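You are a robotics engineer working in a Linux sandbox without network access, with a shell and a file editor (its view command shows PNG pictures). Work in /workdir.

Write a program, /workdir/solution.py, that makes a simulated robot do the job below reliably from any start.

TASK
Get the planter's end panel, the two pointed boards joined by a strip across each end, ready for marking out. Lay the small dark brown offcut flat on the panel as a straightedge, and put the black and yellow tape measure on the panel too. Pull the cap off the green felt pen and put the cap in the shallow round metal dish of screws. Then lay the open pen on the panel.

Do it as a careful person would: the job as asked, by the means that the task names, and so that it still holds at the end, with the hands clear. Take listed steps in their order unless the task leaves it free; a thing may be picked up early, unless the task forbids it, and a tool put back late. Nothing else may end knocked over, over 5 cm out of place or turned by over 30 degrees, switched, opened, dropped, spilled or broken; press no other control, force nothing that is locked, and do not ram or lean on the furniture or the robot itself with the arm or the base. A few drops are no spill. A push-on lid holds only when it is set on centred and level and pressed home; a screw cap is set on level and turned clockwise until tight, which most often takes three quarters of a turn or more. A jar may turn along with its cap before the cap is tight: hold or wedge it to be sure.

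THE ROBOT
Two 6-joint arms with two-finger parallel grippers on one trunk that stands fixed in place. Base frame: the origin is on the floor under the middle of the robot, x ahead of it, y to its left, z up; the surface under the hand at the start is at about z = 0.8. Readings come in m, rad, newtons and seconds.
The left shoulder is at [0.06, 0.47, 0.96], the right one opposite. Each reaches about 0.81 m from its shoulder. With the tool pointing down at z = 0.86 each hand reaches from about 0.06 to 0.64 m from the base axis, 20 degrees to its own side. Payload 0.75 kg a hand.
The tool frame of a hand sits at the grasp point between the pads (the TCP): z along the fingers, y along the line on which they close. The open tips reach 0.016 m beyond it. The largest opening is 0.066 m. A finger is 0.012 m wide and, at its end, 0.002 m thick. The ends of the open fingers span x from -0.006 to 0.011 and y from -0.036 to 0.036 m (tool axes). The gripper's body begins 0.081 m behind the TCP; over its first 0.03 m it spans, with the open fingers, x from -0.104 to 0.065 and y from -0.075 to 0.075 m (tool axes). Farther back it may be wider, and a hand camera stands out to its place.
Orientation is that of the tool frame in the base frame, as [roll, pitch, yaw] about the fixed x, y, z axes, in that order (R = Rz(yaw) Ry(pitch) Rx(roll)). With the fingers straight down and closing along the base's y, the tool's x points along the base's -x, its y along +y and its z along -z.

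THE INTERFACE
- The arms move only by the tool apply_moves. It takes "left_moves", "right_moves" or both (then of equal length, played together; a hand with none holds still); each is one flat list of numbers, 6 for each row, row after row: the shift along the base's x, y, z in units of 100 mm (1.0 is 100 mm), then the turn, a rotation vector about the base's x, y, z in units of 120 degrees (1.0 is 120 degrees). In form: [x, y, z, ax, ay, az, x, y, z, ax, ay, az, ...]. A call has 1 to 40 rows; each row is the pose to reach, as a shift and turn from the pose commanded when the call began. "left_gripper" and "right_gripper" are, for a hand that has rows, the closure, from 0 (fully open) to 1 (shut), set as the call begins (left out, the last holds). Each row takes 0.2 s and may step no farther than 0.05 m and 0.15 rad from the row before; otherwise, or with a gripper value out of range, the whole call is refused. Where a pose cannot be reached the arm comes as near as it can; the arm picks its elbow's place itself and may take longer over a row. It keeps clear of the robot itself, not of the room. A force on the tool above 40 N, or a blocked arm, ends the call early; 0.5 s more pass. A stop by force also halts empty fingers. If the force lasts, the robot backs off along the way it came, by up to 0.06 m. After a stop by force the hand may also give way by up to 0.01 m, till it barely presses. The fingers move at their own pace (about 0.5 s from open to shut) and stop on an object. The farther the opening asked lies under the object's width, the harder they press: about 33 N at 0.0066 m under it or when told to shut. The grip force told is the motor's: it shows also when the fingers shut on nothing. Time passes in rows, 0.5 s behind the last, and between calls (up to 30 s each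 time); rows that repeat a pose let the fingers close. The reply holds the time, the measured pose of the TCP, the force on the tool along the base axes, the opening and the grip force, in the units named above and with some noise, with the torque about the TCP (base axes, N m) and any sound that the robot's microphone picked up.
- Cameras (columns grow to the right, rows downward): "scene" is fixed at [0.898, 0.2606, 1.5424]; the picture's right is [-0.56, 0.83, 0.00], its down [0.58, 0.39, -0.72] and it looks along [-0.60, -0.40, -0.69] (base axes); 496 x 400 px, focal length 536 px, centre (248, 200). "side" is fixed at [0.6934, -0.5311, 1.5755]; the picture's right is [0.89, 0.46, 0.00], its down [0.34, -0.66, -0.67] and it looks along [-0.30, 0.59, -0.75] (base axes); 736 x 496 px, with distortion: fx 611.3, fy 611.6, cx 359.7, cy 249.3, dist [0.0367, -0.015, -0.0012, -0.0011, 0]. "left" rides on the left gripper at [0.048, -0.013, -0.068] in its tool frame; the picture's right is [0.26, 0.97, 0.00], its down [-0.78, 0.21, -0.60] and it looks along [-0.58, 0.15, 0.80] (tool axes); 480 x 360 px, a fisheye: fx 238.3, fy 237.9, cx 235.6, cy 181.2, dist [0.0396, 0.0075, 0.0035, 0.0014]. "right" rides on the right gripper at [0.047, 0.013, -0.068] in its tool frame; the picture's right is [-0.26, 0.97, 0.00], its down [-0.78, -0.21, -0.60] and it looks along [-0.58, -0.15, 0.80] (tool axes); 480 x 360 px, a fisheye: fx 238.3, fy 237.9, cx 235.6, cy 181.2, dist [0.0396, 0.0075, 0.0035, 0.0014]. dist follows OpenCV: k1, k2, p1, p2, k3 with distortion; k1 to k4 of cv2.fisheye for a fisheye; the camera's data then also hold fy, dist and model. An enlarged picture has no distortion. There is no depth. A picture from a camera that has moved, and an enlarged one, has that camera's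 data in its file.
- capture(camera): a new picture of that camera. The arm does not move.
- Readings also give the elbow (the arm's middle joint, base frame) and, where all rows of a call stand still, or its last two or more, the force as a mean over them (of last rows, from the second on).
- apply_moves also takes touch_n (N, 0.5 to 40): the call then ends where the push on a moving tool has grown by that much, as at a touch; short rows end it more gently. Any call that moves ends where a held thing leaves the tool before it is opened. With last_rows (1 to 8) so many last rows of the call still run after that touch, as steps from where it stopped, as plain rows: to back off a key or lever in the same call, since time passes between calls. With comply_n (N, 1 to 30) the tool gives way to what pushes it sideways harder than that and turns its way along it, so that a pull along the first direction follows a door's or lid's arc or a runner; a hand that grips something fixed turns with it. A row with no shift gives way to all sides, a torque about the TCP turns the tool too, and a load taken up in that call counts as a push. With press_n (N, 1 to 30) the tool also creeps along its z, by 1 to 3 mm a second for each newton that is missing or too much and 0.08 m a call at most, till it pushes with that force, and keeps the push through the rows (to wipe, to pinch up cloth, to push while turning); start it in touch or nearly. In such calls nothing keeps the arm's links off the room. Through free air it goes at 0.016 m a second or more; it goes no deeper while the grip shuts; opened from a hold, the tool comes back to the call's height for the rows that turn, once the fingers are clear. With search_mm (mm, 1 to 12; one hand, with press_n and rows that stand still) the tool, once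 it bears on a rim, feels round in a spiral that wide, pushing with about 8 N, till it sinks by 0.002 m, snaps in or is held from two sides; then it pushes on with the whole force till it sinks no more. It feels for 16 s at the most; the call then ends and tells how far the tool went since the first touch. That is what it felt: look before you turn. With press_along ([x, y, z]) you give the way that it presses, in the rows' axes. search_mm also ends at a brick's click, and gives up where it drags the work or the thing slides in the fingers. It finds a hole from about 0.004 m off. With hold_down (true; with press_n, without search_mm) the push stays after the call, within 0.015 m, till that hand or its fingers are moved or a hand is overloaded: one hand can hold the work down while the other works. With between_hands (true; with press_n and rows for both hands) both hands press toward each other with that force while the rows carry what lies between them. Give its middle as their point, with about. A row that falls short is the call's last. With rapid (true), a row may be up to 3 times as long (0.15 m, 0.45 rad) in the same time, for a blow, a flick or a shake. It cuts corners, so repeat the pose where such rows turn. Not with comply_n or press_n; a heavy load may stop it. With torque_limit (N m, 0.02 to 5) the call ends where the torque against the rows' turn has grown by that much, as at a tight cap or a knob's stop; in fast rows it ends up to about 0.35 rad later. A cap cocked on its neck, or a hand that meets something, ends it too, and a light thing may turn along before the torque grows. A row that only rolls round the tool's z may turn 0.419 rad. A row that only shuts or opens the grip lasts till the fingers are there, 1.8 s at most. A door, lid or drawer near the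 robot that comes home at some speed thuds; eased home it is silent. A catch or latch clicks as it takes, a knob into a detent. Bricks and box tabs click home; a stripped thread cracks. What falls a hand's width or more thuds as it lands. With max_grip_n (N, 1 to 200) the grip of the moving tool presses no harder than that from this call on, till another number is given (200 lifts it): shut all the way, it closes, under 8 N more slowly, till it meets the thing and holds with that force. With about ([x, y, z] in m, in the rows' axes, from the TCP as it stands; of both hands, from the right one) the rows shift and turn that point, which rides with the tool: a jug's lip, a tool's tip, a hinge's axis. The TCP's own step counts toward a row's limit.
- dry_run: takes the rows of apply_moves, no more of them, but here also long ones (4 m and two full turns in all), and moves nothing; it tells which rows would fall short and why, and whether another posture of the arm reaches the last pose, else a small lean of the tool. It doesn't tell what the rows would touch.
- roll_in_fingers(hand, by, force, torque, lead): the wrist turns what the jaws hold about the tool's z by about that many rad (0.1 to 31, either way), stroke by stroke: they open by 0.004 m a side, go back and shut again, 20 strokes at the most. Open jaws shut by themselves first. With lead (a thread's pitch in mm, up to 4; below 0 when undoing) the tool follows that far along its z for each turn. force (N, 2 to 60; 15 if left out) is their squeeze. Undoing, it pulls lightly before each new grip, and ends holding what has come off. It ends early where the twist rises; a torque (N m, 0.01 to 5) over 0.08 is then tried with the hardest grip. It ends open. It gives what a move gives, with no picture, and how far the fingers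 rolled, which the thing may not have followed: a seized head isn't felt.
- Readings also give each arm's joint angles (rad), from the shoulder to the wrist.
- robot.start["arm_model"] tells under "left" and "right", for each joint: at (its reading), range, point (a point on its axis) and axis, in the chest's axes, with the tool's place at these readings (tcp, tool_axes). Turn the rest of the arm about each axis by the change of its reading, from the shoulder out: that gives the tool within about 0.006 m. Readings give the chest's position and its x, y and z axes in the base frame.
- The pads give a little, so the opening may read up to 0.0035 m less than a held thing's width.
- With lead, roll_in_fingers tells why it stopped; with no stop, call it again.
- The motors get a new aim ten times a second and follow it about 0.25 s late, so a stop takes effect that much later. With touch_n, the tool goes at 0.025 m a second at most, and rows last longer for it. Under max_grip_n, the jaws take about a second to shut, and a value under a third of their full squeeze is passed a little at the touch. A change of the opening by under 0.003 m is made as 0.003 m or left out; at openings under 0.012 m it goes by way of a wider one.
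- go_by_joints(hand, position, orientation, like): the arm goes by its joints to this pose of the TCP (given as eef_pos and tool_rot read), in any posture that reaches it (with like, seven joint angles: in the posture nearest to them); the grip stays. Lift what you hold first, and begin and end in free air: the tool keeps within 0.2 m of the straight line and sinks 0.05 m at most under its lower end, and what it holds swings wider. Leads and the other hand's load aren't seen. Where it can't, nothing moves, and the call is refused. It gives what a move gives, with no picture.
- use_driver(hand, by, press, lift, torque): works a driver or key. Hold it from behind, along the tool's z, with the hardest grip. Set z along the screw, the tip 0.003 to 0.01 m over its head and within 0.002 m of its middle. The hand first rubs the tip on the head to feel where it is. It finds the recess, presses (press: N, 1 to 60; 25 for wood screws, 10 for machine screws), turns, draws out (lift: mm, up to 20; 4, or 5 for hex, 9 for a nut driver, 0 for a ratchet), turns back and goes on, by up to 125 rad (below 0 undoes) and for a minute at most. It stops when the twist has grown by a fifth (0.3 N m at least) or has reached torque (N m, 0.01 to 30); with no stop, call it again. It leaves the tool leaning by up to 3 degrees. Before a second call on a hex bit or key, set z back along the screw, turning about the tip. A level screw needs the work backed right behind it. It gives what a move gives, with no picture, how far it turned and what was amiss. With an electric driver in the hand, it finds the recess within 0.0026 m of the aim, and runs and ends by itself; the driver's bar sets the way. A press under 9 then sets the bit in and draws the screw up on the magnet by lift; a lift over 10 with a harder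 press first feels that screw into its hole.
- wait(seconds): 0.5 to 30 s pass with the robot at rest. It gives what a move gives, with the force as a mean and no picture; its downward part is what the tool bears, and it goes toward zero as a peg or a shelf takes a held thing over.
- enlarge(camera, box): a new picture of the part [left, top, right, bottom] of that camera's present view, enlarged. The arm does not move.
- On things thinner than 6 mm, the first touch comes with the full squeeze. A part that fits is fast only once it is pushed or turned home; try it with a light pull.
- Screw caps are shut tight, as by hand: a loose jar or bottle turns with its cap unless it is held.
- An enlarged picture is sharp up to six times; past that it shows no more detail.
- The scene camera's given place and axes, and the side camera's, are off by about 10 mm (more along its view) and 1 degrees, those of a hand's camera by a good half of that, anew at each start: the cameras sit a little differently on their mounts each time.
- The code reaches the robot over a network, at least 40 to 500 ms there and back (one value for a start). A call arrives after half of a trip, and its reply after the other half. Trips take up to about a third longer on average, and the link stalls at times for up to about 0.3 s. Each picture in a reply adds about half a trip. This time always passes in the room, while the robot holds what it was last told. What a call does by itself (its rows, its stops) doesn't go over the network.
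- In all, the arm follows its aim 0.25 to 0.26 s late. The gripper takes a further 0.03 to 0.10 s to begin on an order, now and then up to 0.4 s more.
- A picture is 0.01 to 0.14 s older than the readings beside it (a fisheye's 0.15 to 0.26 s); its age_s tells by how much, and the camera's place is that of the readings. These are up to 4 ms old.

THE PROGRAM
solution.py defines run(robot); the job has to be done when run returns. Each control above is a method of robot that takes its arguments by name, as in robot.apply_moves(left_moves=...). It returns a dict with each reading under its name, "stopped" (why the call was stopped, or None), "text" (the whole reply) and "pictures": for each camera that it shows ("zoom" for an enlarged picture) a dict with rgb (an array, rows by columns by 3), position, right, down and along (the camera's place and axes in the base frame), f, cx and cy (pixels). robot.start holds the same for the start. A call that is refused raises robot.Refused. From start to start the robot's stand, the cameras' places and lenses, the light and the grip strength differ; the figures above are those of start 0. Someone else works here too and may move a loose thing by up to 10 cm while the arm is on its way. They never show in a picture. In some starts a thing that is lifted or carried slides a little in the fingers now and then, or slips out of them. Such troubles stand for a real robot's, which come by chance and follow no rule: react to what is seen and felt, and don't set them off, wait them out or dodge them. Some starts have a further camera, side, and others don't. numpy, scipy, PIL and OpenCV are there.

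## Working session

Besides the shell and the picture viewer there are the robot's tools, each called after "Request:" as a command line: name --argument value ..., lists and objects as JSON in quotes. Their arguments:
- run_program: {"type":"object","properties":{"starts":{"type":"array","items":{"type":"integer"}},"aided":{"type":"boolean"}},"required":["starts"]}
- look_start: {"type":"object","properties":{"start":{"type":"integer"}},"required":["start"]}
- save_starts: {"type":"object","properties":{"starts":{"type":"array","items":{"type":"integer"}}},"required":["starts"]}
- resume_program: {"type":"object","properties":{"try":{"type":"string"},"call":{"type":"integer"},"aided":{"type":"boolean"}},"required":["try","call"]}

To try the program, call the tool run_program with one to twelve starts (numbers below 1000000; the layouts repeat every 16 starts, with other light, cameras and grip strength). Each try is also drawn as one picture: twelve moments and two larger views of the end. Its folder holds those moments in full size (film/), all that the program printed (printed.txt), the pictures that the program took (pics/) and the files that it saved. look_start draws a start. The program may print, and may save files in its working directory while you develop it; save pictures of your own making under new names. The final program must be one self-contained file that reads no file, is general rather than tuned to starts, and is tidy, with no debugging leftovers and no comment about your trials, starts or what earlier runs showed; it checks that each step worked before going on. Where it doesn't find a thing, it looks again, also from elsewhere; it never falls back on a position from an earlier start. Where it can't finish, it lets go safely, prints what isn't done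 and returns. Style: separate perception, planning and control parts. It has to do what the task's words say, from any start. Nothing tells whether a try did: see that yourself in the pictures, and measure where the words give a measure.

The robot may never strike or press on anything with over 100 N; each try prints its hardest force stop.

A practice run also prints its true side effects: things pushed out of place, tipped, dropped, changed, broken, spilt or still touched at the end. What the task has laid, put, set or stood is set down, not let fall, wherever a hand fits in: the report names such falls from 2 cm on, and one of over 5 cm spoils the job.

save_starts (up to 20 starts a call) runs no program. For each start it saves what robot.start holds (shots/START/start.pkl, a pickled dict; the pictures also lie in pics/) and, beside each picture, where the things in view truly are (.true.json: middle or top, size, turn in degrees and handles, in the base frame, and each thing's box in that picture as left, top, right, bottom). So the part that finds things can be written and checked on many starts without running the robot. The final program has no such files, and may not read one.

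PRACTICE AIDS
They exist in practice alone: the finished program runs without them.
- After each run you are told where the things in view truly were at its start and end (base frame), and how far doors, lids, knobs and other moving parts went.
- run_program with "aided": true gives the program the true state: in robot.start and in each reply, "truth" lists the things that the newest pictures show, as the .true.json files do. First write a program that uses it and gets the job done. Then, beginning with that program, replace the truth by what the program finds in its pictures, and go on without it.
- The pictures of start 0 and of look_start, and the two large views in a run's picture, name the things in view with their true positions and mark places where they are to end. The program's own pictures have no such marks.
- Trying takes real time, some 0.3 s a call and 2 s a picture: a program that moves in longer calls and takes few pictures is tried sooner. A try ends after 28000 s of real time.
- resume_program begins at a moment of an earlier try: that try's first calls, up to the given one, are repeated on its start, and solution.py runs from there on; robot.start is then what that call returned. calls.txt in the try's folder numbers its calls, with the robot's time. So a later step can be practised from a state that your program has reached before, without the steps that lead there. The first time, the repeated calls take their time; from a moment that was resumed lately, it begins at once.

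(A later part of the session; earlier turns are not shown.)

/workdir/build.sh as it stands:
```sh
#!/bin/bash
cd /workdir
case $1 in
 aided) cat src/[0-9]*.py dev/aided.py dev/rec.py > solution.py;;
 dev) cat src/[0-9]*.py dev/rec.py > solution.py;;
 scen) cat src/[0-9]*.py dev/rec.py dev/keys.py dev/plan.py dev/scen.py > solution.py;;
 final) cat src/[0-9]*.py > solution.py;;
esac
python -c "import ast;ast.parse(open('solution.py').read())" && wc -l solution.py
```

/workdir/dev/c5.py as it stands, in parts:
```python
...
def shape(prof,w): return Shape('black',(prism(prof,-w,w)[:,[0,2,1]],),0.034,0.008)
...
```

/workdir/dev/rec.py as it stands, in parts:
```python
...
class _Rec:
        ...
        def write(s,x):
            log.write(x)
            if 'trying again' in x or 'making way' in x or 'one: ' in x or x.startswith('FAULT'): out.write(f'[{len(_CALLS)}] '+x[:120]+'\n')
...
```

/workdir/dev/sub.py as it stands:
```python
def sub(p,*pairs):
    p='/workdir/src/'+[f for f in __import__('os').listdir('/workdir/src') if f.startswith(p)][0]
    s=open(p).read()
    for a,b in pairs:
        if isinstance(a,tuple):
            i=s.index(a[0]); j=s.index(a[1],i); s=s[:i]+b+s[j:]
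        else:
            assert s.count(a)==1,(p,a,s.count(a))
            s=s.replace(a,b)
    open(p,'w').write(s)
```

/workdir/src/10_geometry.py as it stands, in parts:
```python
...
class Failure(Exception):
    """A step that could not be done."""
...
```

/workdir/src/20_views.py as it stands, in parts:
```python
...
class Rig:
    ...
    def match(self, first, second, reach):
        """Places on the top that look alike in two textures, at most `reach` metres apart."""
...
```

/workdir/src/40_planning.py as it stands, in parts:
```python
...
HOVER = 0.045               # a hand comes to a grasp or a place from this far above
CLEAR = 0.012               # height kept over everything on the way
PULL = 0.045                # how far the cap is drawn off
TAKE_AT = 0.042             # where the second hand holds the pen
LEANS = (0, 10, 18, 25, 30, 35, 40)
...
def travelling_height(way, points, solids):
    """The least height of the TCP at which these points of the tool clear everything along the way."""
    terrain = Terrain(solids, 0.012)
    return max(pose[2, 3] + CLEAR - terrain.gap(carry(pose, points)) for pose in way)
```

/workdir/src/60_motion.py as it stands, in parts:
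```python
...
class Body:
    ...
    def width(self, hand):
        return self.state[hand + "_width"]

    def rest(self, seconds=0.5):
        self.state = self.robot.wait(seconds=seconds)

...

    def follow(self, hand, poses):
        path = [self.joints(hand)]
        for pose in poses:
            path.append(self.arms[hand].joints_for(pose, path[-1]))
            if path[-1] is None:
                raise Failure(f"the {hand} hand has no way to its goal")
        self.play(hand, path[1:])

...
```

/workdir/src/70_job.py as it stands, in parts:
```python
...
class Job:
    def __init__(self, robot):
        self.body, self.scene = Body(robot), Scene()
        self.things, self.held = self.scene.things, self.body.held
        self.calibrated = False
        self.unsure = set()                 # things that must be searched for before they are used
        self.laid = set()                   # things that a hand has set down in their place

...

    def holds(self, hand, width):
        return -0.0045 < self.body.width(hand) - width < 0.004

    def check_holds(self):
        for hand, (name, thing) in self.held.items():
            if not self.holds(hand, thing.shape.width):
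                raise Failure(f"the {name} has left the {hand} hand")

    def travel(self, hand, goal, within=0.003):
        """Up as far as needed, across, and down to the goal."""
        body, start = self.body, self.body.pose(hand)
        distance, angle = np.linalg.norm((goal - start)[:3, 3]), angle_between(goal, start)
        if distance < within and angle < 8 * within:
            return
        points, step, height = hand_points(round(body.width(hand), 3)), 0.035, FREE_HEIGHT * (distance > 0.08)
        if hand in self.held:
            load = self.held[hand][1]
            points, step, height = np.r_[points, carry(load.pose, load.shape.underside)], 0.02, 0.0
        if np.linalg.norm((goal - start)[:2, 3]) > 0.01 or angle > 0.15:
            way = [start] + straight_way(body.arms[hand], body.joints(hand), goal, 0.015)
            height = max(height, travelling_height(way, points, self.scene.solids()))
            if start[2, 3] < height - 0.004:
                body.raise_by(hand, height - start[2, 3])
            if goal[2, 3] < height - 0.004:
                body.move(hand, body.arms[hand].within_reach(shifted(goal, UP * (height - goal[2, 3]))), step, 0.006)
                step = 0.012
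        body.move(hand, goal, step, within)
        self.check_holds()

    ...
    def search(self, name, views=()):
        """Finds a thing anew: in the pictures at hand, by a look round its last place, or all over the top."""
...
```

Request:
run_program --starts '[8,9,10,11,12,32,38,40,41,42]'

```text
start 8: the program ran to its end; ended at 668 s after 346 calls; force stops 0; side effects: none; picture: runs/021_start8/film.png
truly, at the start (base frame, m): dark offcut middle [0.5, 0.15, 0.81], turned -90.0 degrees; planter end panel middle [0.52, -0.02, 0.819], turned 0.0 degrees; tape measure middle [0.44, -0.2, 0.827], turned 0.0 degrees; felt pen middle [0.32, 0.192, 0.804], turned -91.0 degrees; tape lock middle [0.478, -0.2, 0.833], slid to -0.0 (shut 0.0, open 0.008); tape hook middle [0.45, -0.2, 0.806], slid to -0.0 (shut 0.0, open 0.056); pen cap middle [0.261, 0.192, 0.805], turned -91.0 degrees; wood screw middle [0.455, 0.299, 0.807], turned -12.0 degrees; wood screw middle [0.474, 0.299, 0.807], turned -12.0 degrees; wood screw middle [0.467, 0.301, 0.807], turned 168.0 degrees; screw dish middle [0.48, 0.3, 0.808], turned -90.0 degrees; wood screw middle [0.493, 0.299, 0.807], turned -12.0 degrees; wood screw middle [0.486, 0.301, 0.807], turned 168.0 degrees; wood screw middle [0.505, 0.301, 0.807], turned 168.0 degrees; brown screw box left flap middle [0.648, 0.214, 0.91], turned to 6.0 degrees (shut 0.0, open 110.0)
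truly, at the end (base frame, m): dark offcut middle [0.451, 0.033, 0.829], turned -1.0 degrees; planter end panel middle [0.52, -0.021, 0.819], turned 0.0 degrees; tape measure middle [0.527, -0.083, 0.845], turned 0.0 degrees; felt pen middle [0.465, -0.025, 0.822], turned 90.0 degrees; pen cap middle [0.48, 0.33, 0.809], turned 91.0 degrees; wood screw middle [0.467, 0.301, 0.807], turned 168.0 degrees; wood screw middle [0.455, 0.299, 0.807], turned -12.0 degrees; wood screw middle [0.486, 0.301, 0.807], turned 168.0 degrees; wood screw middle [0.474, 0.299, 0.807], turned -12.0 degrees; screw dish middle [0.48, 0.3, 0.808], turned -90.0 degrees; wood screw middle [0.505, 0.301, 0.807], turned 168.0 degrees; wood screw middle [0.493, 0.299, 0.807], turned -12.0 degrees; wood chip middle [0.619, 0.417, 0.801], turned 25.0 degrees; short batten middle [0.663, -0.553, 0.827], turned 0.0 degrees; pointed picket middle [0.619, -0.716, 0.809], turned -90.0 degrees
truly, parts that move: tape lock slides from 0 (shut) to 8 (open) mm: -0 at the start, -0 to -0 on the way, -0 at the end; tape hook slides from 0 (shut) to 56 (open) mm: -0 at the start, -0 to -0 on the way, -0 at the end; brown screw box left flap turns from 0 (shut) to 110 (open) degrees: 6 at the start, 6 to 6 on the way, 6 at the end; brown screw box lid turns from 0 (shut) to 170 (open) degrees: 177.2 at the start, 177.2 to 177.2 on the way, 177.2 at the end; brown screw box lock tab turns from -89 (shut) to 110 (open) degrees: 22 at the start, 22 to 22 on the way, 22 at the end; brown screw box right flap turns from 0 (shut) to 110 (open) degrees: 14 at the start, 14 to 14 on the way, 14 at the end
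[0] FAULT plan
[64] the left hand was stopped: stopped in row 17 (left hand): the held thing left the tool; the commanded pose is now the me
[97] the left hand was stopped: stopped in row 13 (left hand): the held thing left the tool; the commanded pose is now the me
[211] FAULT drop
[219] the pen has left the left hand; trying again
[346] Done: the panel is ready for marking out
346 calls

start 9: the program ran to its end; ended at 582 s after 330 calls; force stops 0; side effects: none; picture: runs/021_start9/film.png
truly, at the start (base frame, m): dark offcut middle [0.5, 0.1, 0.81], turned -90.0 degrees; planter end panel middle [0.52, -0.07, 0.819], turned 0.0 degrees; tape measure middle [0.44, -0.25, 0.827], turned 0.0 degrees; felt pen middle [0.32, 0.142, 0.804], turned -91.0 degrees; tape lock middle [0.478, -0.25, 0.833], slid to -0.0 (shut 0.0, open 0.008); tape hook middle [0.45, -0.25, 0.806], slid to -0.0 (shut 0.0, open 0.056); pen cap middle [0.261, 0.142, 0.805], turned -91.0 degrees; wood chip middle [0.628, -0.222, 0.801], turned -30.0 degrees; wood screw middle [0.455, 0.249, 0.807], turned -12.0 degrees; wood screw middle [0.474, 0.249, 0.807], turned -12.0 degrees; wood screw middle [0.467, 0.251, 0.807], turned 168.0 degrees; screw dish middle [0.48, 0.25, 0.808], turned -90.0 degrees; wood screw middle [0.493, 0.249, 0.807], turned -12.0 degrees; wood screw middle [0.486, 0.251, 0.807], turned 168.0 degrees; wood screw middle [0.505, 0.251, 0.807], turned 168.0 degrees; brown screw box left flap middle [0.648, 0.164, 0.91], turned to 6.0 degrees (shut 0.0, open 110.0)
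truly, at the end (base frame, m): dark offcut middle [0.451, -0.015, 0.829], turned 0.0 degrees; planter end panel middle [0.52, -0.071, 0.819], turned 0.0 degrees; tape measure middle [0.528, -0.138, 0.845], turned 1.0 degrees; felt pen middle [0.464, -0.077, 0.822], turned 90.0 degrees; pen cap middle [0.48, 0.277, 0.809], turned -90.0 degrees; wood screw middle [0.467, 0.251, 0.807], turned 168.0 degrees; wood screw middle [0.455, 0.249, 0.807], turned -12.0 degrees; wood screw middle [0.486, 0.251, 0.807], turned 168.0 degrees; wood screw middle [0.474, 0.249, 0.807], turned -12.0 degrees; screw dish middle [0.48, 0.25, 0.808], turned -90.0 degrees; wood screw middle [0.505, 0.251, 0.807], turned 168.0 degrees; wood screw middle [0.493, 0.249, 0.807], turned -12.0 degrees; wood chip middle [0.619, 0.367, 0.801], turned 25.0 degrees; short batten middle [0.663, -0.604, 0.827], turned 0.0 degrees
truly, parts that move: tape lock slides from 0 (shut) to 8 (open) mm: -0 at the start, -0 to -0 on the way, -0 at the end; tape hook slides from 0 (shut) to 56 (open) mm: -0 at the start, -0 to -0 on the way, -0 at the end; brown screw box left flap turns from 0 (shut) to 110 (open) degrees: 6 at the start, 6 to 6 on the way, 6 at the end; brown screw box lock tab turns from -89 (shut) to 110 (open) degrees: 22 at the start, 22 to 22 on the way, 22 at the end; brown screw box lid turns from 0 (shut) to 170 (open) degrees: 177.2 at the start, 177.2 to 177.2 on the way, 177.2 at the end; brown screw box right flap turns from 0 (shut) to 110 (open) degrees: 14 at the start, 14 to 14 on the way, 14 at the end
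[0] FAULT plan
[248] FAULT drop
[257] the open pen has left the right hand; trying again
[330] Done: the panel is ready for marking out
330 calls

start 10: the program ran to its end; ended at 445 s after 266 calls; force stops 0; side effects: none; picture: runs/021_start10/film.png
truly, at the start (base frame, m): dark offcut middle [0.55, 0.15, 0.81], turned -90.0 degrees; planter end panel middle [0.57, -0.02, 0.819], turned 0.0 degrees; tape measure middle [0.49, -0.2, 0.827], turned 0.0 degrees; felt pen middle [0.37, 0.192, 0.804], turned -91.0 degrees; tape hook middle [0.5, -0.2, 0.806], slid to -0.0 (shut 0.0, open 0.056); tape lock middle [0.528, -0.2, 0.833], slid to -0.0 (shut 0.0, open 0.008); pen cap middle [0.311, 0.192, 0.805], turned -91.0 degrees
truly, at the end (base frame, m): dark offcut middle [0.499, 0.032, 0.829], turned 0.0 degrees; planter end panel middle [0.57, -0.02, 0.819], turned 0.0 degrees; tape measure middle [0.578, -0.084, 0.845], turned 1.0 degrees; felt pen middle [0.517, -0.037, 0.822], turned 91.0 degrees; wood screw middle [0.517, 0.3, 0.807], turned 167.0 degrees; wood screw middle [0.505, 0.299, 0.807], turned -13.0 degrees; wood screw middle [0.524, 0.299, 0.807], turned -13.0 degrees; wood screw middle [0.536, 0.3, 0.807], turned 167.0 degrees; screw dish middle [0.53, 0.3, 0.808], turned -90.0 degrees; wood screw middle [0.543, 0.299, 0.807], turned -13.0 degrees; wood screw middle [0.555, 0.3, 0.807], turned 168.0 degrees; pen cap middle [0.528, 0.271, 0.809], turned -90.0 degrees
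truly, parts that move: tape hook slides from 0 (shut) to 56 (open) mm: -0 at the start, -0 to -0 on the way, -0 at the end; tape lock slides from 0 (shut) to 8 (open) mm: -0 at the start, -0 to -0 on the way, -0 at the end; brown screw box left flap turns from 0 (shut) to 110 (open) degrees: 6 at the start, 6 to 6 on the way, 6 at the end; brown screw box lock tab turns from -89 (shut) to 110 (open) degrees: 22 at the start, 22 to 22 on the way, 22 at the end; brown screw box lid turns from 0 (shut) to 170 (open) degrees: 177.2 at the start, 177.2 to 177.2 on the way, 177.2 at the end; brown screw box right flap turns from 0 (shut) to 110 (open) degrees: 14 at the start, 14 to 14 on the way, 14 at the end
[0] FAULT plan
[197] FAULT drop
[207] the cap has left the left hand; trying again
[218] no hand can take the cap as it lies; making way
[266] Done: the panel is ready for marking out
266 calls

start 11: the program ran to its end; ended at 519 s after 288 calls; force stops 1, the hardest at 40 N; side effects: none; picture: runs/021_start11/film.png
truly, at the start (base frame, m): dark offcut middle [0.5, 0.15, 0.81], turned -90.0 degrees; planter end panel middle [0.52, -0.02, 0.819], turned 0.0 degrees; tape measure middle [0.44, -0.2, 0.827], turned 0.0 degrees; felt pen middle [0.32, 0.192, 0.804], turned -91.0 degrees; pen cap middle [0.261, 0.192, 0.805], turned -91.0 degrees; tape lock middle [0.478, -0.2, 0.833], slid to -0.0 (shut 0.0, open 0.008); tape hook middle [0.45, -0.2, 0.806], slid to -0.0 (shut 0.0, open 0.056); wood screw middle [0.455, 0.299, 0.807], turned -12.0 degrees; wood screw middle [0.474, 0.299, 0.807], turned -12.0 degrees; wood screw middle [0.467, 0.301, 0.807], turned 168.0 degrees; screw dish middle [0.48, 0.3, 0.808], turned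 -90.0 degrees; wood screw middle [0.493, 0.299, 0.807], turned -12.0 degrees; wood screw middle [0.486, 0.301, 0.807], turned 168.0 degrees; wood screw middle [0.505, 0.301, 0.807], turned 168.0 degrees; brown screw box left flap middle [0.648, 0.214, 0.91], turned to 6.0 degrees (shut 0.0, open 110.0); wood chip middle [0.628, -0.172, 0.801], turned -30.0 degrees
truly, at the end (base frame, m): dark offcut middle [0.454, 0.031, 0.829], turned 1.0 degrees; planter end panel middle [0.521, -0.019, 0.819], turned 0.0 degrees; tape measure middle [0.529, -0.082, 0.845], turned 2.0 degrees; felt pen middle [0.465, -0.025, 0.822], turned 91.0 degrees; pen cap middle [0.481, 0.326, 0.809], turned -89.0 degrees; wood screw middle [0.467, 0.301, 0.807], turned 168.0 degrees; wood screw middle [0.455, 0.299, 0.807], turned -12.0 degrees; wood screw middle [0.486, 0.301, 0.807], turned 168.0 degrees; wood screw middle [0.474, 0.299, 0.807], turned -12.0 degrees; screw dish middle [0.48, 0.3, 0.808], turned -90.0 degrees; wood screw middle [0.505, 0.301, 0.807], turned 168.0 degrees; wood screw middle [0.493, 0.299, 0.807], turned -12.0 degrees; wood chip middle [0.619, 0.417, 0.801], turned 25.0 degrees; short batten middle [0.663, -0.553, 0.827], turned 0.0 degrees; pointed picket middle [0.619, -0.716, 0.809], turned -90.0 degrees
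truly, parts that move: tape lock slides from 0 (shut) to 8 (open) mm: -0 at the start, -0 to -0 on the way, -0 at the end; tape hook slides from 0 (shut) to 56 (open) mm: -0 at the start, -0 to -0 on the way, -0 at the end; brown screw box left flap turns from 0 (shut) to 110 (open) degrees: 6 at the start, 6 to 6 on the way, 6 at the end; brown screw box lid turns from 0 (shut) to 170 (open) degrees: 177.2 at the start, 177.2 to 177.2 on the way, 177.2 at the end; brown screw box lock tab turns from -89 (shut) to 110 (open) degrees: 22 at the start, 22 to 22 on the way, 22 at the end; brown screw box right flap turns from 0 (shut) to 110 (open) degrees: 14 at the start, 14 to 14 on the way, 14 at the end
[0] FAULT plan
[117] FAULT drop
[125] the right hand was stopped: stopped in row 2 (right hand): the force on the tool passed its limit at 40 N (the readings 
[288] Done: the panel is ready for marking out
288 calls

start 12: the program ran to its end; ended at 647 s after 350 calls; force stops 0; side effects: none; picture: runs/021_start12/film.png
truly, at the start (base frame, m): dark offcut middle [0.5, 0.1, 0.81], turned -90.0 degrees; planter end panel middle [0.52, -0.07, 0.819], turned 0.0 degrees; tape measure middle [0.44, -0.25, 0.827], turned 0.0 degrees; felt pen middle [0.32, 0.142, 0.804], turned -91.0 degrees; tape lock middle [0.478, -0.25, 0.833], slid to -0.0 (shut 0.0, open 0.008); tape hook middle [0.45, -0.25, 0.806], slid to -0.0 (shut 0.0, open 0.056); pen cap middle [0.261, 0.142, 0.805], turned -91.0 degrees; wood screw middle [0.455, 0.249, 0.807], turned -12.0 degrees; wood screw middle [0.474, 0.249, 0.807], turned -12.0 degrees; wood screw middle [0.467, 0.251, 0.807], turned 168.0 degrees; screw dish middle [0.48, 0.25, 0.808], turned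 -90.0 degrees; wood screw middle [0.493, 0.249, 0.807], turned -12.0 degrees; wood screw middle [0.486, 0.251, 0.807], turned 168.0 degrees; wood screw middle [0.505, 0.251, 0.807], turned 168.0 degrees; brown screw box left flap middle [0.648, 0.164, 0.91], turned to 6.0 degrees (shut 0.0, open 110.0)
truly, at the end (base frame, m): dark offcut middle [0.451, -0.028, 0.829], turned 0.0 degrees; planter end panel middle [0.52, -0.071, 0.819], turned 0.0 degrees; tape measure middle [0.529, -0.134, 0.845], turned 1.0 degrees; felt pen middle [0.465, -0.088, 0.822], turned 91.0 degrees; pen cap middle [0.478, 0.276, 0.809], turned -90.0 degrees; wood screw middle [0.467, 0.251, 0.807], turned 168.0 degrees; wood screw middle [0.455, 0.249, 0.807], turned -12.0 degrees; wood screw middle [0.486, 0.251, 0.807], turned 168.0 degrees; wood screw middle [0.474, 0.249, 0.807], turned -12.0 degrees; screw dish middle [0.48, 0.25, 0.808], turned -90.0 degrees; started screw middle [0.62, -0.603, 0.845], turned -90.0 degrees; wood screw middle [0.505, 0.251, 0.807], turned 168.0 degrees; wood screw middle [0.493, 0.249, 0.807], turned -12.0 degrees; wood chip middle [0.619, 0.367, 0.801], turned 25.0 degrees; short batten middle [0.663, -0.603, 0.827], turned 0.0 degrees
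truly, parts that move: tape lock slides from 0 (shut) to 8 (open) mm: -0 at the start, -0 to -0 on the way, -0 at the end; tape hook slides from 0 (shut) to 56 (open) mm: -0 at the start, -0 to -0 on the way, -0 at the end; brown screw box left flap turns from 0 (shut) to 110 (open) degrees: 6 at the start, 6 to 6 on the way, 6 at the end; brown screw box lid turns from 0 (shut) to 170 (open) degrees: 177.2 at the start, 177.2 to 177.2 on the way, 177.2 at the end; brown screw box lock tab turns from -89 (shut) to 110 (open) degrees: 22 at the start, 22 to 22 on the way, 22 at the end; brown screw box right flap turns from 0 (shut) to 110 (open) degrees: 14 at the start, 14 to 14 on the way, 14 at the end
[0] FAULT plan
[53] no hand can take the offcut as it lies; making way
[112] FAULT drop
[120] the offcut has left the left hand; trying again
[350] Done: the panel is ready for marking out
350 calls

start 32: the program ran to its end; ended at 440 s after 252 calls; force stops 0; side effects: none; picture: runs/021_start32/film.png
truly, at the start (base frame, m): dark offcut middle [0.5, 0.1, 0.81], turned -90.0 degrees; planter end panel middle [0.52, -0.07, 0.819], turned 0.0 degrees; tape measure middle [0.44, -0.25, 0.827], turned 0.0 degrees; felt pen middle [0.32, 0.142, 0.804], turned -91.0 degrees; pen cap middle [0.261, 0.142, 0.805], turned -91.0 degrees; wood screw middle [0.455, 0.249, 0.807], turned -12.0 degrees; tape lock middle [0.478, -0.25, 0.833], slid to -0.0 (shut 0.0, open 0.008); tape hook middle [0.45, -0.25, 0.806], slid to -0.0 (shut 0.0, open 0.056); wood screw middle [0.474, 0.249, 0.807], turned -12.0 degrees; wood screw middle [0.467, 0.251, 0.807], turned 168.0 degrees; screw dish middle [0.48, 0.25, 0.808], turned -90.0 degrees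; wood screw middle [0.493, 0.249, 0.807], turned -12.0 degrees; wood screw middle [0.486, 0.251, 0.807], turned 168.0 degrees; wood screw middle [0.505, 0.251, 0.807], turned 168.0 degrees; brown screw box left flap middle [0.648, 0.164, 0.91], turned to 6.0 degrees (shut 0.0, open 110.0); brown screw box lock tab middle [0.703, 0.112, 0.912], turned to 22.0 degrees (shut -89.0, open 110.0)
truly, at the end (base frame, m): dark offcut middle [0.45, -0.019, 0.829], turned 0.0 degrees; planter end panel middle [0.52, -0.071, 0.819], turned 0.0 degrees; tape measure middle [0.528, -0.135, 0.845], turned 0.0 degrees; felt pen middle [0.464, -0.077, 0.822], turned 89.0 degrees; pen cap middle [0.479, 0.275, 0.809], turned -90.0 degrees; wood screw middle [0.467, 0.251, 0.807], turned 168.0 degrees; wood screw middle [0.455, 0.249, 0.807], turned -12.0 degrees; wood screw middle [0.486, 0.251, 0.807], turned 168.0 degrees; wood screw middle [0.474, 0.249, 0.807], turned -12.0 degrees; screw dish middle [0.48, 0.25, 0.808], turned -90.0 degrees; wood screw middle [0.505, 0.251, 0.807], turned 168.0 degrees; wood screw middle [0.493, 0.249, 0.807], turned -12.0 degrees; wood chip middle [0.619, 0.367, 0.801], turned 25.0 degrees; short batten middle [0.663, -0.604, 0.827], turned 0.0 degrees
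truly, parts that move: tape lock slides from 0 (shut) to 8 (open) mm: -0 at the start, -0 to -0 on the way, -0 at the end; tape hook slides from 0 (shut) to 56 (open) mm: -0 at the start, -0 to -0 on the way, -0 at the end; brown screw box left flap turns from 0 (shut) to 110 (open) degrees: 6 at the start, 6 to 6 on the way, 6 at the end; brown screw box lock tab turns from -89 (shut) to 110 (open) degrees: 22 at the start, 22 to 22 on the way, 22 at the end; brown screw box lid turns from 0 (shut) to 170 (open) degrees: 177.2 at the start, 177.2 to 177.2 on the way, 177.2 at the end; brown screw box right flap turns from 0 (shut) to 110 (open) degrees: 14 at the start, 14 to 14 on the way, 14 at the end
[252] Done: the panel is ready for marking out
252 calls

start 38: the program ran to its end; ended at 502 s after 250 calls; force stops 0; side effects: none; picture: runs/021_start38/film.png
truly, at the start (base frame, m): dark offcut middle [0.5, 0.1, 0.81], turned -90.0 degrees; planter end panel middle [0.52, -0.07, 0.819], turned 0.0 degrees; tape measure middle [0.44, -0.25, 0.827], turned 0.0 degrees; felt pen middle [0.32, 0.142, 0.804], turned -91.0 degrees; pen cap middle [0.261, 0.142, 0.805], turned -91.0 degrees; tape lock middle [0.478, -0.25, 0.833], slid to -0.0 (shut 0.0, open 0.008); tape hook middle [0.45, -0.25, 0.806], slid to -0.0 (shut 0.0, open 0.056); wood screw middle [0.455, 0.249, 0.807], turned -12.0 degrees; wood screw middle [0.474, 0.249, 0.807], turned -12.0 degrees; wood screw middle [0.467, 0.251, 0.807], turned 168.0 degrees; screw dish middle [0.48, 0.25, 0.808], turned -90.0 degrees; wood screw middle [0.493, 0.249, 0.807], turned -12.0 degrees; wood screw middle [0.486, 0.251, 0.807], turned 168.0 degrees; wood screw middle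 [0.505, 0.251, 0.807], turned 168.0 degrees; brown screw box left flap middle [0.648, 0.164, 0.91], turned to 6.0 degrees (shut 0.0, open 110.0); wood chip middle [0.628, -0.222, 0.801], turned -30.0 degrees
truly, at the end (base frame, m): dark offcut middle [0.451, -0.017, 0.829], turned -1.0 degrees; planter end panel middle [0.52, -0.07, 0.819], turned 0.0 degrees; tape measure middle [0.527, -0.135, 0.845], turned 0.0 degrees; felt pen middle [0.463, -0.075, 0.822], turned 90.0 degrees; pen cap middle [0.48, 0.274, 0.809], turned -91.0 degrees; wood screw middle [0.467, 0.251, 0.807], turned 168.0 degrees; wood screw middle [0.455, 0.249, 0.807], turned -12.0 degrees; wood screw middle [0.486, 0.251, 0.807], turned 168.0 degrees; wood screw middle [0.474, 0.249, 0.807], turned -12.0 degrees; screw dish middle [0.48, 0.25, 0.808], turned -90.0 degrees; wood screw middle [0.505, 0.251, 0.807], turned 168.0 degrees; wood screw middle [0.493, 0.249, 0.807], turned -12.0 degrees; short batten middle [0.663, -0.604, 0.827], turned 0.0 degrees
truly, parts that move: tape lock slides from 0 (shut) to 8 (open) mm: -0 at the start, -0 to -0 on the way, -0 at the end; tape hook slides from 0 (shut) to 56 (open) mm: -0 at the start, -0 to -0 on the way, -0 at the end; brown screw box left flap turns from 0 (shut) to 110 (open) degrees: 6 at the start, 6 to 6 on the way, 6 at the end; brown screw box lid turns from 0 (shut) to 170 (open) degrees: 177.2 at the start, 177.2 to 177.2 on the way, 177.2 at the end; brown screw box lock tab turns from -89 (shut) to 110 (open) degrees: 22 at the start, 22 to 22 on the way, 22 at the end; brown screw box right flap turns from 0 (shut) to 110 (open) degrees: 14 at the start, 14 to 14 on the way, 14 at the end
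[250] Done: the panel is ready for marking out
250 calls

start 40: the program ran to its end; ended at 390 s after 239 calls; force stops 0; side effects: none; picture: runs/021_start40/film.png
truly, at the start (base frame, m): dark offcut middle [0.5, 0.15, 0.81], turned -90.0 degrees; planter end panel middle [0.52, -0.02, 0.819], turned 0.0 degrees; tape measure middle [0.44, -0.2, 0.827], turned 0.0 degrees; felt pen middle [0.32, 0.192, 0.804], turned -91.0 degrees; tape lock middle [0.478, -0.2, 0.833], slid to -0.0 (shut 0.0, open 0.008); tape hook middle [0.45, -0.2, 0.806], slid to -0.0 (shut 0.0, open 0.056); pen cap middle [0.261, 0.192, 0.805], turned -91.0 degrees
truly, at the end (base frame, m): dark offcut middle [0.451, 0.034, 0.829], turned 0.0 degrees; planter end panel middle [0.52, -0.019, 0.819], turned 0.0 degrees; tape measure middle [0.528, -0.082, 0.845], turned 1.0 degrees; felt pen middle [0.465, -0.024, 0.822], turned 90.0 degrees; pen cap middle [0.48, 0.326, 0.809], turned -90.0 degrees; wood screw middle [0.467, 0.301, 0.807], turned 168.0 degrees; wood screw middle [0.455, 0.299, 0.807], turned -12.0 degrees; wood screw middle [0.486, 0.301, 0.807], turned 168.0 degrees; wood screw middle [0.474, 0.299, 0.807], turned -12.0 degrees; screw dish middle [0.48, 0.3, 0.808], turned -90.0 degrees; wood screw middle [0.505, 0.301, 0.807], turned 168.0 degrees; wood screw middle [0.493, 0.299, 0.807], turned -12.0 degrees; wood chip middle [0.619, 0.417, 0.801], turned 25.0 degrees; short batten middle [0.663, -0.553, 0.827], turned 0.0 degrees; pointed picket middle [0.619, -0.716, 0.809], turned -90.0 degrees
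truly, parts that move: tape lock slides from 0 (shut) to 8 (open) mm: -0 at the start, -0 to -0 on the way, -0 at the end; tape hook slides from 0 (shut) to 56 (open) mm: -0 at the start, -0 to -0 on the way, -0 at the end; brown screw box left flap turns from 0 (shut) to 110 (open) degrees: 6 at the start, 6 to 6 on the way, 6 at the end; brown screw box lid turns from 0 (shut) to 170 (open) degrees: 177.2 at the start, 177.2 to 177.2 on the way, 177.2 at the end; brown screw box lock tab turns from -89 (shut) to 110 (open) degrees: 22 at the start, 22 to 22 on the way, 22 at the end; brown screw box right flap turns from 0 (shut) to 110 (open) degrees: 14 at the start, 14 to 14 on the way, 14 at the end
[239] Done: the panel is ready for marking out
239 calls

start 41: the program ran to its end; ended at 457 s after 276 calls; force stops 0; side effects: none; picture: runs/021_start41/film.png
truly, at the start (base frame, m): dark offcut middle [0.5, 0.1, 0.81], turned -90.0 degrees; planter end panel middle [0.52, -0.07, 0.819], turned 0.0 degrees; tape measure middle [0.44, -0.25, 0.827], turned 0.0 degrees; felt pen middle [0.32, 0.142, 0.804], turned -91.0 degrees; pen cap middle [0.261, 0.142, 0.805], turned -91.0 degrees; tape lock middle [0.478, -0.25, 0.833], slid to -0.0 (shut 0.0, open 0.008); wood screw middle [0.455, 0.249, 0.807], turned -12.0 degrees; wood screw middle [0.474, 0.249, 0.807], turned -12.0 degrees; wood screw middle [0.467, 0.251, 0.807], turned 168.0 degrees; screw dish middle [0.48, 0.25, 0.808], turned -90.0 degrees; wood screw middle [0.493, 0.249, 0.807], turned -12.0 degrees; wood screw middle [0.486, 0.251, 0.807], turned 168.0 degrees; wood screw middle [0.505, 0.251, 0.807], turned 168.0 degrees; brown screw box left flap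 middle [0.648, 0.164, 0.91], turned to 6.0 degrees (shut 0.0, open 110.0); brown screw box lock tab middle [0.703, 0.112, 0.912], turned to 22.0 degrees (shut -89.0, open 110.0)
truly, at the end (base frame, m): dark offcut middle [0.452, -0.017, 0.829], turned 0.0 degrees; planter end panel middle [0.52, -0.069, 0.819], turned 0.0 degrees; tape measure middle [0.529, -0.131, 0.845], turned 0.0 degrees; felt pen middle [0.466, -0.074, 0.822], turned 91.0 degrees; pen cap middle [0.48, 0.277, 0.809], turned -89.0 degrees; wood screw middle [0.467, 0.251, 0.807], turned 168.0 degrees; wood screw middle [0.455, 0.249, 0.807], turned -12.0 degrees; wood screw middle [0.486, 0.251, 0.807], turned 168.0 degrees; wood screw middle [0.474, 0.249, 0.807], turned -12.0 degrees; screw dish middle [0.48, 0.25, 0.808], turned -90.0 degrees; wood screw middle [0.505, 0.251, 0.807], turned 168.0 degrees; wood screw middle [0.493, 0.249, 0.807], turned -12.0 degrees; wood chip middle [0.619, 0.367, 0.801], turned 25.0 degrees; short batten middle [0.663, -0.604, 0.827], turned 0.0 degrees
truly, parts that move: tape lock slides from 0 (shut) to 8 (open) mm: -0 at the start, -0 to -0 on the way, -0 at the end; brown screw box left flap turns from 0 (shut) to 110 (open) degrees: 6 at the start, 6 to 6 on the way, 6 at the end; brown screw box lock tab turns from -89 (shut) to 110 (open) degrees: 22 at the start, 22 to 22 on the way, 22 at the end; brown screw box lid turns from 0 (shut) to 170 (open) degrees: 177.2 at the start, 177.2 to 177.2 on the way, 177.2 at the end; tape hook slides from 0 (shut) to 56 (open) mm: -0 at the start, -0 to -0 on the way, -0 at the end; brown screw box right flap turns from 0 (shut) to 110 (open) degrees: 14 at the start, 14 to 14 on the way, 14 at the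 end
[276] Done: the panel is ready for marking out
276 calls

start 42: the program ran to its end; ended at 501 s after 253 calls; force stops 0; side effects: none; picture: runs/021_start42/film.png
truly, at the start (base frame, m): dark offcut middle [0.55, 0.15, 0.81], turned -90.0 degrees; planter end panel middle [0.57, -0.02, 0.819], turned 0.0 degrees; tape measure middle [0.49, -0.2, 0.827], turned 0.0 degrees; felt pen middle [0.37, 0.192, 0.804], turned -91.0 degrees; pen cap middle [0.311, 0.192, 0.805], turned -91.0 degrees; tape lock middle [0.528, -0.2, 0.833], slid to -0.0 (shut 0.0, open 0.008); wood screw middle [0.505, 0.299, 0.807], turned -12.0 degrees; wood screw middle [0.524, 0.299, 0.807], turned -12.0 degrees; wood screw middle [0.517, 0.301, 0.807], turned 168.0 degrees; screw dish middle [0.53, 0.3, 0.808], turned -90.0 degrees; wood screw middle [0.543, 0.299, 0.807], turned -12.0 degrees; wood screw middle [0.536, 0.301, 0.807], turned 168.0 degrees; wood screw middle [0.555, 0.301, 0.807], turned 168.0 degrees; brown screw box left flap middle [0.698, 0.214, 0.91], turned to 6.0 degrees (shut 0.0, open 110.0); brown screw box lock tab middle [0.753, 0.162, 0.912], turned to 22.0 degrees (shut -89.0, open 110.0); brown screw box middle [0.763, 0.192, 0.854], turned -18.0 degrees
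truly, at the end (base frame, m): dark offcut middle [0.5, 0.031, 0.829], turned 0.0 degrees; planter end panel middle [0.57, -0.02, 0.819], turned 0.0 degrees; tape measure middle [0.566, -0.084, 0.845], turned 0.0 degrees; felt pen middle [0.515, -0.037, 0.822], turned 90.0 degrees; pen cap middle [0.528, 0.326, 0.809], turned -89.0 degrees; wood screw middle [0.517, 0.301, 0.807], turned 168.0 degrees; wood screw middle [0.505, 0.299, 0.807], turned -12.0 degrees; wood screw middle [0.524, 0.299, 0.807], turned -12.0 degrees; wood screw middle [0.536, 0.301, 0.807], turned 168.0 degrees; screw dish middle [0.53, 0.3, 0.808], turned -90.0 degrees; wood screw middle [0.543, 0.299, 0.807], turned -12.0 degrees; wood screw middle [0.555, 0.301, 0.807], turned 168.0 degrees; started screw middle [0.67, -0.554, 0.845], turned -90.0 degrees
truly, parts that move: tape lock slides from 0 (shut) to 8 (open) mm: -0 at the start, -0 to -0 on the way, -0 at the end; brown screw box left flap turns from 0 (shut) to 110 (open) degrees: 6 at the start, 6 to 6 on the way, 6 at the end; brown screw box lock tab turns from -89 (shut) to 110 (open) degrees: 22 at the start, 22 to 22 on the way, 22 at the end; brown screw box lid turns from 0 (shut) to 170 (open) degrees: 177.2 at the start, 177.2 to 177.2 on the way, 177.2 at the end; tape hook slides from 0 (shut) to 56 (open) mm: -0 at the start, -0 to -0 on the way, -0 at the end; brown screw box right flap turns from 0 (shut) to 110 (open) degrees: 14 at the start, 14 to 14 on the way, 14 at the end
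[253] Done: the panel is ready for marking out
253 calls
```

```bash
cd /workdir/runs; cat 021_*/log.txt | grep follow | python -c "
import sys,re,numpy as np,collections
D=collections.defaultdict(list)
for l in sys.stdin:
    m=re.match(r'\s+follow \[\d+\] (\w+) (\d+) held=(.*) err \[(.*)\] (.*)',l)
    D[(m[3],int(m[2])==18)].append([*map(float,m[4].split()),float(m[5])])
np.set_printoptions(precision=1,suppress=True)
for k,v in sorted(D.items()):
    v=np.array(v); print(k,len(v),'z pct',np.percentile(v[:,2],[0,2,10,50,90,100]),'xy max',np.hypot(v[:,0],v[:,1]).max().round(1),'ang',np.percentile(v[:,3],[50,100]))
"; grep -A14 'FAULT drop' 021_start11/log.txt | cut -c1-260; grep -B3 -A25 'confirm_held TAPE' 021_start42/log.txt | cut -c1-150 | head -50
```

```text
('None', False) 501 z pct [-18.8 -13.8  -6.6  -0.4   3.9  11.1] xy max 6.6 ang [0.5 2.1]
('None', True) 143 z pct [-8.6 -7.9 -5.5  2.9  7.7 12.1] xy max 5.6 ang [0.6 1.2]
('cap', False) 15 z pct [-6.  -4.7 -1.2  0.1  2.9  6.9] xy max 1.7 ang [0.3 0.7]
('cap', True) 12 z pct [-2.1 -1.7 -0.3  0.4  2.7  6.8] xy max 2.3 ang [0.3 0.9]
('offcut', False) 35 z pct [-12.1 -12.  -10.9  -1.9   2.4  10.2] xy max 3.3 ang [0.6 1.3]
('offcut', True) 9 z pct [ 6.4  6.6  7.4  9.6 12.2 13.6] xy max 2.8 ang [0.8 1.3]
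('open pen', False) 34 z pct [-16.7 -12.7  -7.9  -0.6   5.4   7.6] xy max 6.1 ang [0.5 1.8]
('open pen', True) 12 z pct [-2.4 -1.7  0.7  1.9  6.4  8.4] xy max 2.3 ang [0.6 0.9]
('pen', False) 44 z pct [-9.5 -8.3 -6.  -1.4  0.4  1.7] xy max 3.0 ang [0.4 1.1]
('pen', True) 22 z pct [0.  0.2 0.6 3.2 5.6 6.2] xy max 2.0 ang [0.7 1.3]
('tape', False) 26 z pct [-12.3 -11.7 -10.8   6.8  15.6  16.1] xy max 4.4 ang [0.9 2. ]
FAULT drop tape [526. -80. 901.]
[118] grip right [527. -79. 907.] yaw -1 lean 30  n=1 F=[8.3, 7.8, -5.4] w=0.0535 t=238.9
[120] grip right [527. -78. 909.] yaw -0 lean 30  n=1 F=[8.3, 9.5, -4.7] w=0.0 t=242.1
    follow [121] right 5 held=tape err [ 2.3  2.5 16.1] 1.7
    follow [122] right 1 held=tape err [ 3.   3.  15.7] 2.0
    follow [123] right 1 held=tape err [ 3.   2.9 15.6] 1.9
    follow [124] right 1 held=tape err [ 3.2  3.  15.5] 1.7
  !call 125 stopped in row 2 (right hand): the force on the tool passed its limit at 40 N (the readings are from after the stop); the commanded pose is now the measured one stops so far: 1, the hardest at 40 N | stopped in row 2 (right hand): the force on the 
the right hand was stopped: stopped in row 2 (right hand): the force on the tool passed its limit at 40 N (the readings are from after the stop); the commanded pose is now the measured one; trying again
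  !call 126 None stops so far: 1, the hardest at 40 N
  !call 127 None stops so far: 1, the hardest at 40 N
  !call 128 None stops so far: 1, the hardest at 40 N
[128] move right [530. -78. 899.] yaw -0 lean 31 miss [ 0.5 -0.7 -1.1] 0.2deg n=2 F=[9.1, 11.5, -5.4] w=0.0 t=253.4
  !call 129 None stops so far: 1, the hardest at 40 N
    follow [129] right 5 held=None err [0.3 0.4 0. ] 0.3
[114] move right [ 488. -196.  868.] yaw -0 lean 40 miss [-0.3  0.1  0.4] 0.1deg n=1 F=[-0.6, -1.7, -11.8] w=0.0335 t=250.1
    follow [115] right 10 held=tape err [2.3 0.8 8.8] 1.0
[116] move right [575. -79. 885.] yaw -0 lean 40 miss [0.3 0.5 2.7] 0.3deg n=2 F=[-6.7, -9.5, 0.2] w=0.0335 t=254.6
  [120] #33 confirm_held TAPE_STANDING 3 -> TAPE_STANDING [ 5.3 -0.4  5.7] yaw -180.0 pitch 34 c=0.00 d=5.1 s=0.64/1.8 0.4s
  [120] #34 confirm PANEL 3 -> PANEL [567.6 -15.6 800. ] yaw 0.0 pitch 0 c=0.69 d=0.7 s=0.66/1.8 0.2s
  [120] #35 confirm DISH 3 -> DISH [528.9 304.  800. ] yaw -0.0 pitch -0 c=0.51 d=1.0 s=0.55/1.0 0.0s
  [120] #38 confirm OFFCUT 3 -> OFFCUT [498.   35.3 829.5] yaw -0.4 pitch -0 c=0.75 d=0.9 s=0.81/1.3 0.0s
[121] move right [565. -79. 883.] yaw 0 lean 34 miss [-0.1  0.8  1.4] 0.3deg n=1 F=[-20.5, -21.1, -2.1] w=0.0335 t=260.4
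  [125] #39 confirm_held TAPE_STANDING 3 -> TAPE_STANDING [ 5.2 -0.3  5.8] yaw -179.9 pitch 34 c=0.00 d=0.5 s=0.65/1.8 0.4s
  [125] #40 confirm PANEL 3 -> PANEL [567.5 -15.5 800. ] yaw 0.0 pitch 0 c=0.69 d=0.1 s=0.66/1.8 0.2s
  [125] #41 confirm DISH 3 -> DISH [528.9 304.2 800. ] yaw -0.0 pitch -0 c=0.51 d=0.9 s=0.58/1.0 0.0s
  [125] #44 confirm OFFCUT 3 -> OFFCUT [497.8  35.4 829.5] yaw -0.5 pitch -0 c=0.75 d=0.9 s=0.78/1.4 0.1s
[126] move right [565. -80. 875.] yaw 0 lean 34 miss [ 0.1 -0.2  1.4] 0.3deg n=1 F=[2.7, 4.6, 4.8] w=0.0335 t=266.1
[130] lower right [566. -79. 857.] yaw 0 lean 34 miss [0.9 0.6 3.4] 0.5deg n=5 F=[4.9, 4.9, 6.5] w=0.0335 t=271.4
[131] grip right [565. -79. 855.] yaw 0 lean 34  n=1 F=[4.5, 4.8, 4.4] w=0.0436 t=272.9
    follow [132] right 5 held=None err [-1.7  0.7 -9. ] 0.7
[133] move right [564. -78. 878.] yaw -0 lean 34 miss [-0.6  1.6  3.3] 0.5deg n=2 F=[15.5, 17.3, -4.3] w=0.0436 t=276.4
    follow [134] right 4 held=None err [-1.  -0.1  0.4] 0.4
[134] move right [563. -78. 913.] yaw 0 lean 34 miss [-1.  -0.1  0.4] 0.4deg n=1 F=[-0.3, -0.8, -8.4] w=0.0436 t=278.3
    follow [135] right 6 held=None err [0.9 0.2 6. ] 0.6
[135] move right [473. -95. 982.] yaw 2 lean 10 miss [0.9 0.2 6. ] 0.6deg n=1 F=[-2.0, -0.9, -8.8] w=0.0436 t=280.7
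[136] grip right [473. -95. 983.] yaw 3 lean 10  n=1 F=[4.2, 4.9, -3.4] w=0.066 t=282.2
    follow [139] right 18 held=None err [ 2.2 -0.5 12.1] 0.7
    follow [140] right 1 held=None err [ 0.4 -0.3 -0.3] 0.2
[140] move right [ 554. -154.  905.] yaw 73 lean 20 miss [ 0.4 -0.3 -0.3] 0.2deg n=2 F=[5.4, 2.4, 5.8] w=0.066 t=290.4
  [144] #45 find tape 4 -> TAPE_STANDING [565.3 -79.6 846. ] yaw -0.1 pitch 0 c=0.63 s=0.67/3.5 1.4s
  [144] #46 confirm PANEL 4 -> PANEL [567.6 -15.8 800. ] yaw 0.1 pitch -0 c=0.69 d=0.7 s=0.55/2.7 0.1s
  [144] #50 confirm OFFCUT 4 -> OFFCUT [497.8  35.3 829.5] yaw -0.1 pitch -0 c=0.75 d=1.3 s=0.75/2.6 0.1s
  [144] #51 confirm TAPE_STANDING 4 -> TAPE_STANDING [565.3 -79.6 846. ] yaw -0.2 pitch 0 c=0.63 d=0.1 s=0.63/3.5 0.0s
    follow [145] right 17 held=None err [ -1.    0.6 -10.8] 0.9
[145] move right [ 299. -499. 1039.] yaw -0 lean 1 miss [ -1.    0.6 -10.8] 0.9deg n=1 F=[12.9, 0.3, 3.3] w=0.066 t=305.7
    follow [146] left 18 held=None err [0.2 0.4 1.8] 0.2
    follow [147] left 3 held=None err [ 0.8 -0.5  1.6] 0.6
[147] move left [307. 197. 902.] yaw -0 lean 32 miss [ 0.8 -0.5  1.6] 0.6deg n=2 F=[-4.3, 8.5, 1.7] w=0.066 t=312.2
```

```bash
cd /workdir/runs; python - <<'E'
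import glob,re
for f in sorted(glob.glob('021_*/log.txt')):
    L=open(f).read().split('\n'); last={}
    for i,l in enumerate(L):
        m=re.match(r'\[\d+\] (move|lower|grip) (\w+) \[(.*?)\]',l)
        if m: last[m[2]]=m[3]
        m=re.match(r'\s+follow \[(\d+)\] (\w+) (\d+) held=(.*) err \[(.*)\] (.*)',l)
        if m and float(m[5].split()[2])<(-6 if m[4]!='None' else -9):
            nxt=next((x for x in L[i:] if re.match(r'\[\d+\] move '+m[2],x)),'')
            a=[float(x) for x in last.get(m[2],'0 0 0').split()]; b=re.search(r'\] move \w+ \[(.*?)\]',nxt); b=[float(x) for x in b[1].split()] if b else a
            if abs(a[0]-b[0])+abs(a[1]-b[1])>15: print(f[4:11],m[1],m[2],m[3],m[4],m[5],a,b)
E
```

```text
start12 261 left 15 pen -2.4  0.1 -7.1 [428.0, 113.0, 873.0] [438.0, 159.0, 865.0]
start32 178 left 15 pen -2.9 -0.1 -7.5 [431.0, 109.0, 871.0] [441.0, 154.0, 864.0]
start41 139 right 17 None -0.7 -1.2 -9.1 [499.0, -143.0, 929.0] [524.0, -188.0, 908.0]
start41 182 left 15 pen -1.9  0.2 -9.5 [429.0, 114.0, 871.0] [441.0, 159.0, 867.0]
start42 71 left 14 offcut -0.4  0.2 -6.1 [549.0, 155.0, 872.0] [498.0, 38.0, 867.0]
start42 145 right 17 None  -1.    0.6 -10.8 [554.0, -154.0, 905.0] [299.0, -499.0, 1039.0]
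start9/ 178 left 15 pen -2.2  0.1 -8.1 [429.0, 113.0, 872.0] [440.0, 159.0, 864.0]
```

```bash
cd /workdir; python - <<'E'
import sys; sys.path.insert(0,'dev')
from sub import sub
sub('60',
("""    def rest(self, seconds=0.5):
""","""    def holds(self, hand, width):
        return -0.0045 < self.width(hand) - width < 0.004

    def check_holds(self):
        for hand, (name, thing) in self.held.items():
            if not self.holds(hand, thing.shape.width):
                raise Failure(f"the {name} has left the {hand} hand")

    def rest(self, seconds=0.5):
"""),
("""    def follow(self, hand, poses):
        path""","""    def follow(self, hand, poses):
        self.check_holds()
        path"""))
sub('70',
(("    def holds(self, hand, width):","    def travel(self"),""))
p='/workdir/src/70_job.py'; s=open(p).read()
import re
out=[]; 
for blk in re.split(r'(?=\n    def )',s):
    b='body' if re.search(r'\n\s+body(, start)? = self\.body',blk) else 'self.body'
    out.append(blk.replace('self.holds(',b+'.holds(').replace('self.check_holds(',b+'.check_holds('))
open(p,'w').write(''.join(out))
sub('40',
("""CLEAR = 0.012               # height kept over everything on the way
""","""CLEAR = 0.012               # height kept over everything
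STRAY = 0.004               # how far a moving hand may sink under its way
"""),
("pose[2, 3] + CLEAR - terrain","pose[2, 3] + CLEAR + STRAY - terrain"))
E
grep -n 'holds(' src/*.py; ./build.sh final;  awk 'length>120{print FILENAME": "FNR": "length}' src/*.py; grep -n 'holds' dev/scen.py dev/rec.py
```

```text
src/60_motion.py:27:    def holds(self, hand, width):
src/60_motion.py:30:    def check_holds(self):
src/60_motion.py:32:            if not self.holds(hand, thing.shape.width):
src/60_motion.py:86:        self.check_holds()
src/70_job.py:60:        body.check_holds()
src/70_job.py:242:        if not body.holds(hand, shape.width):
src/70_job.py:247:        body.check_holds()
src/70_job.py:272:        self.body.check_holds()
src/70_job.py:351:        if not body.holds(taker, BARREL.width):
src/70_job.py:358:        keepers = [hand for hand in HANDS if body.holds(hand, PEN.width)]
src/70_job.py:378:            if not body.holds(hand, held.shape.width):
1806 solution.py
```

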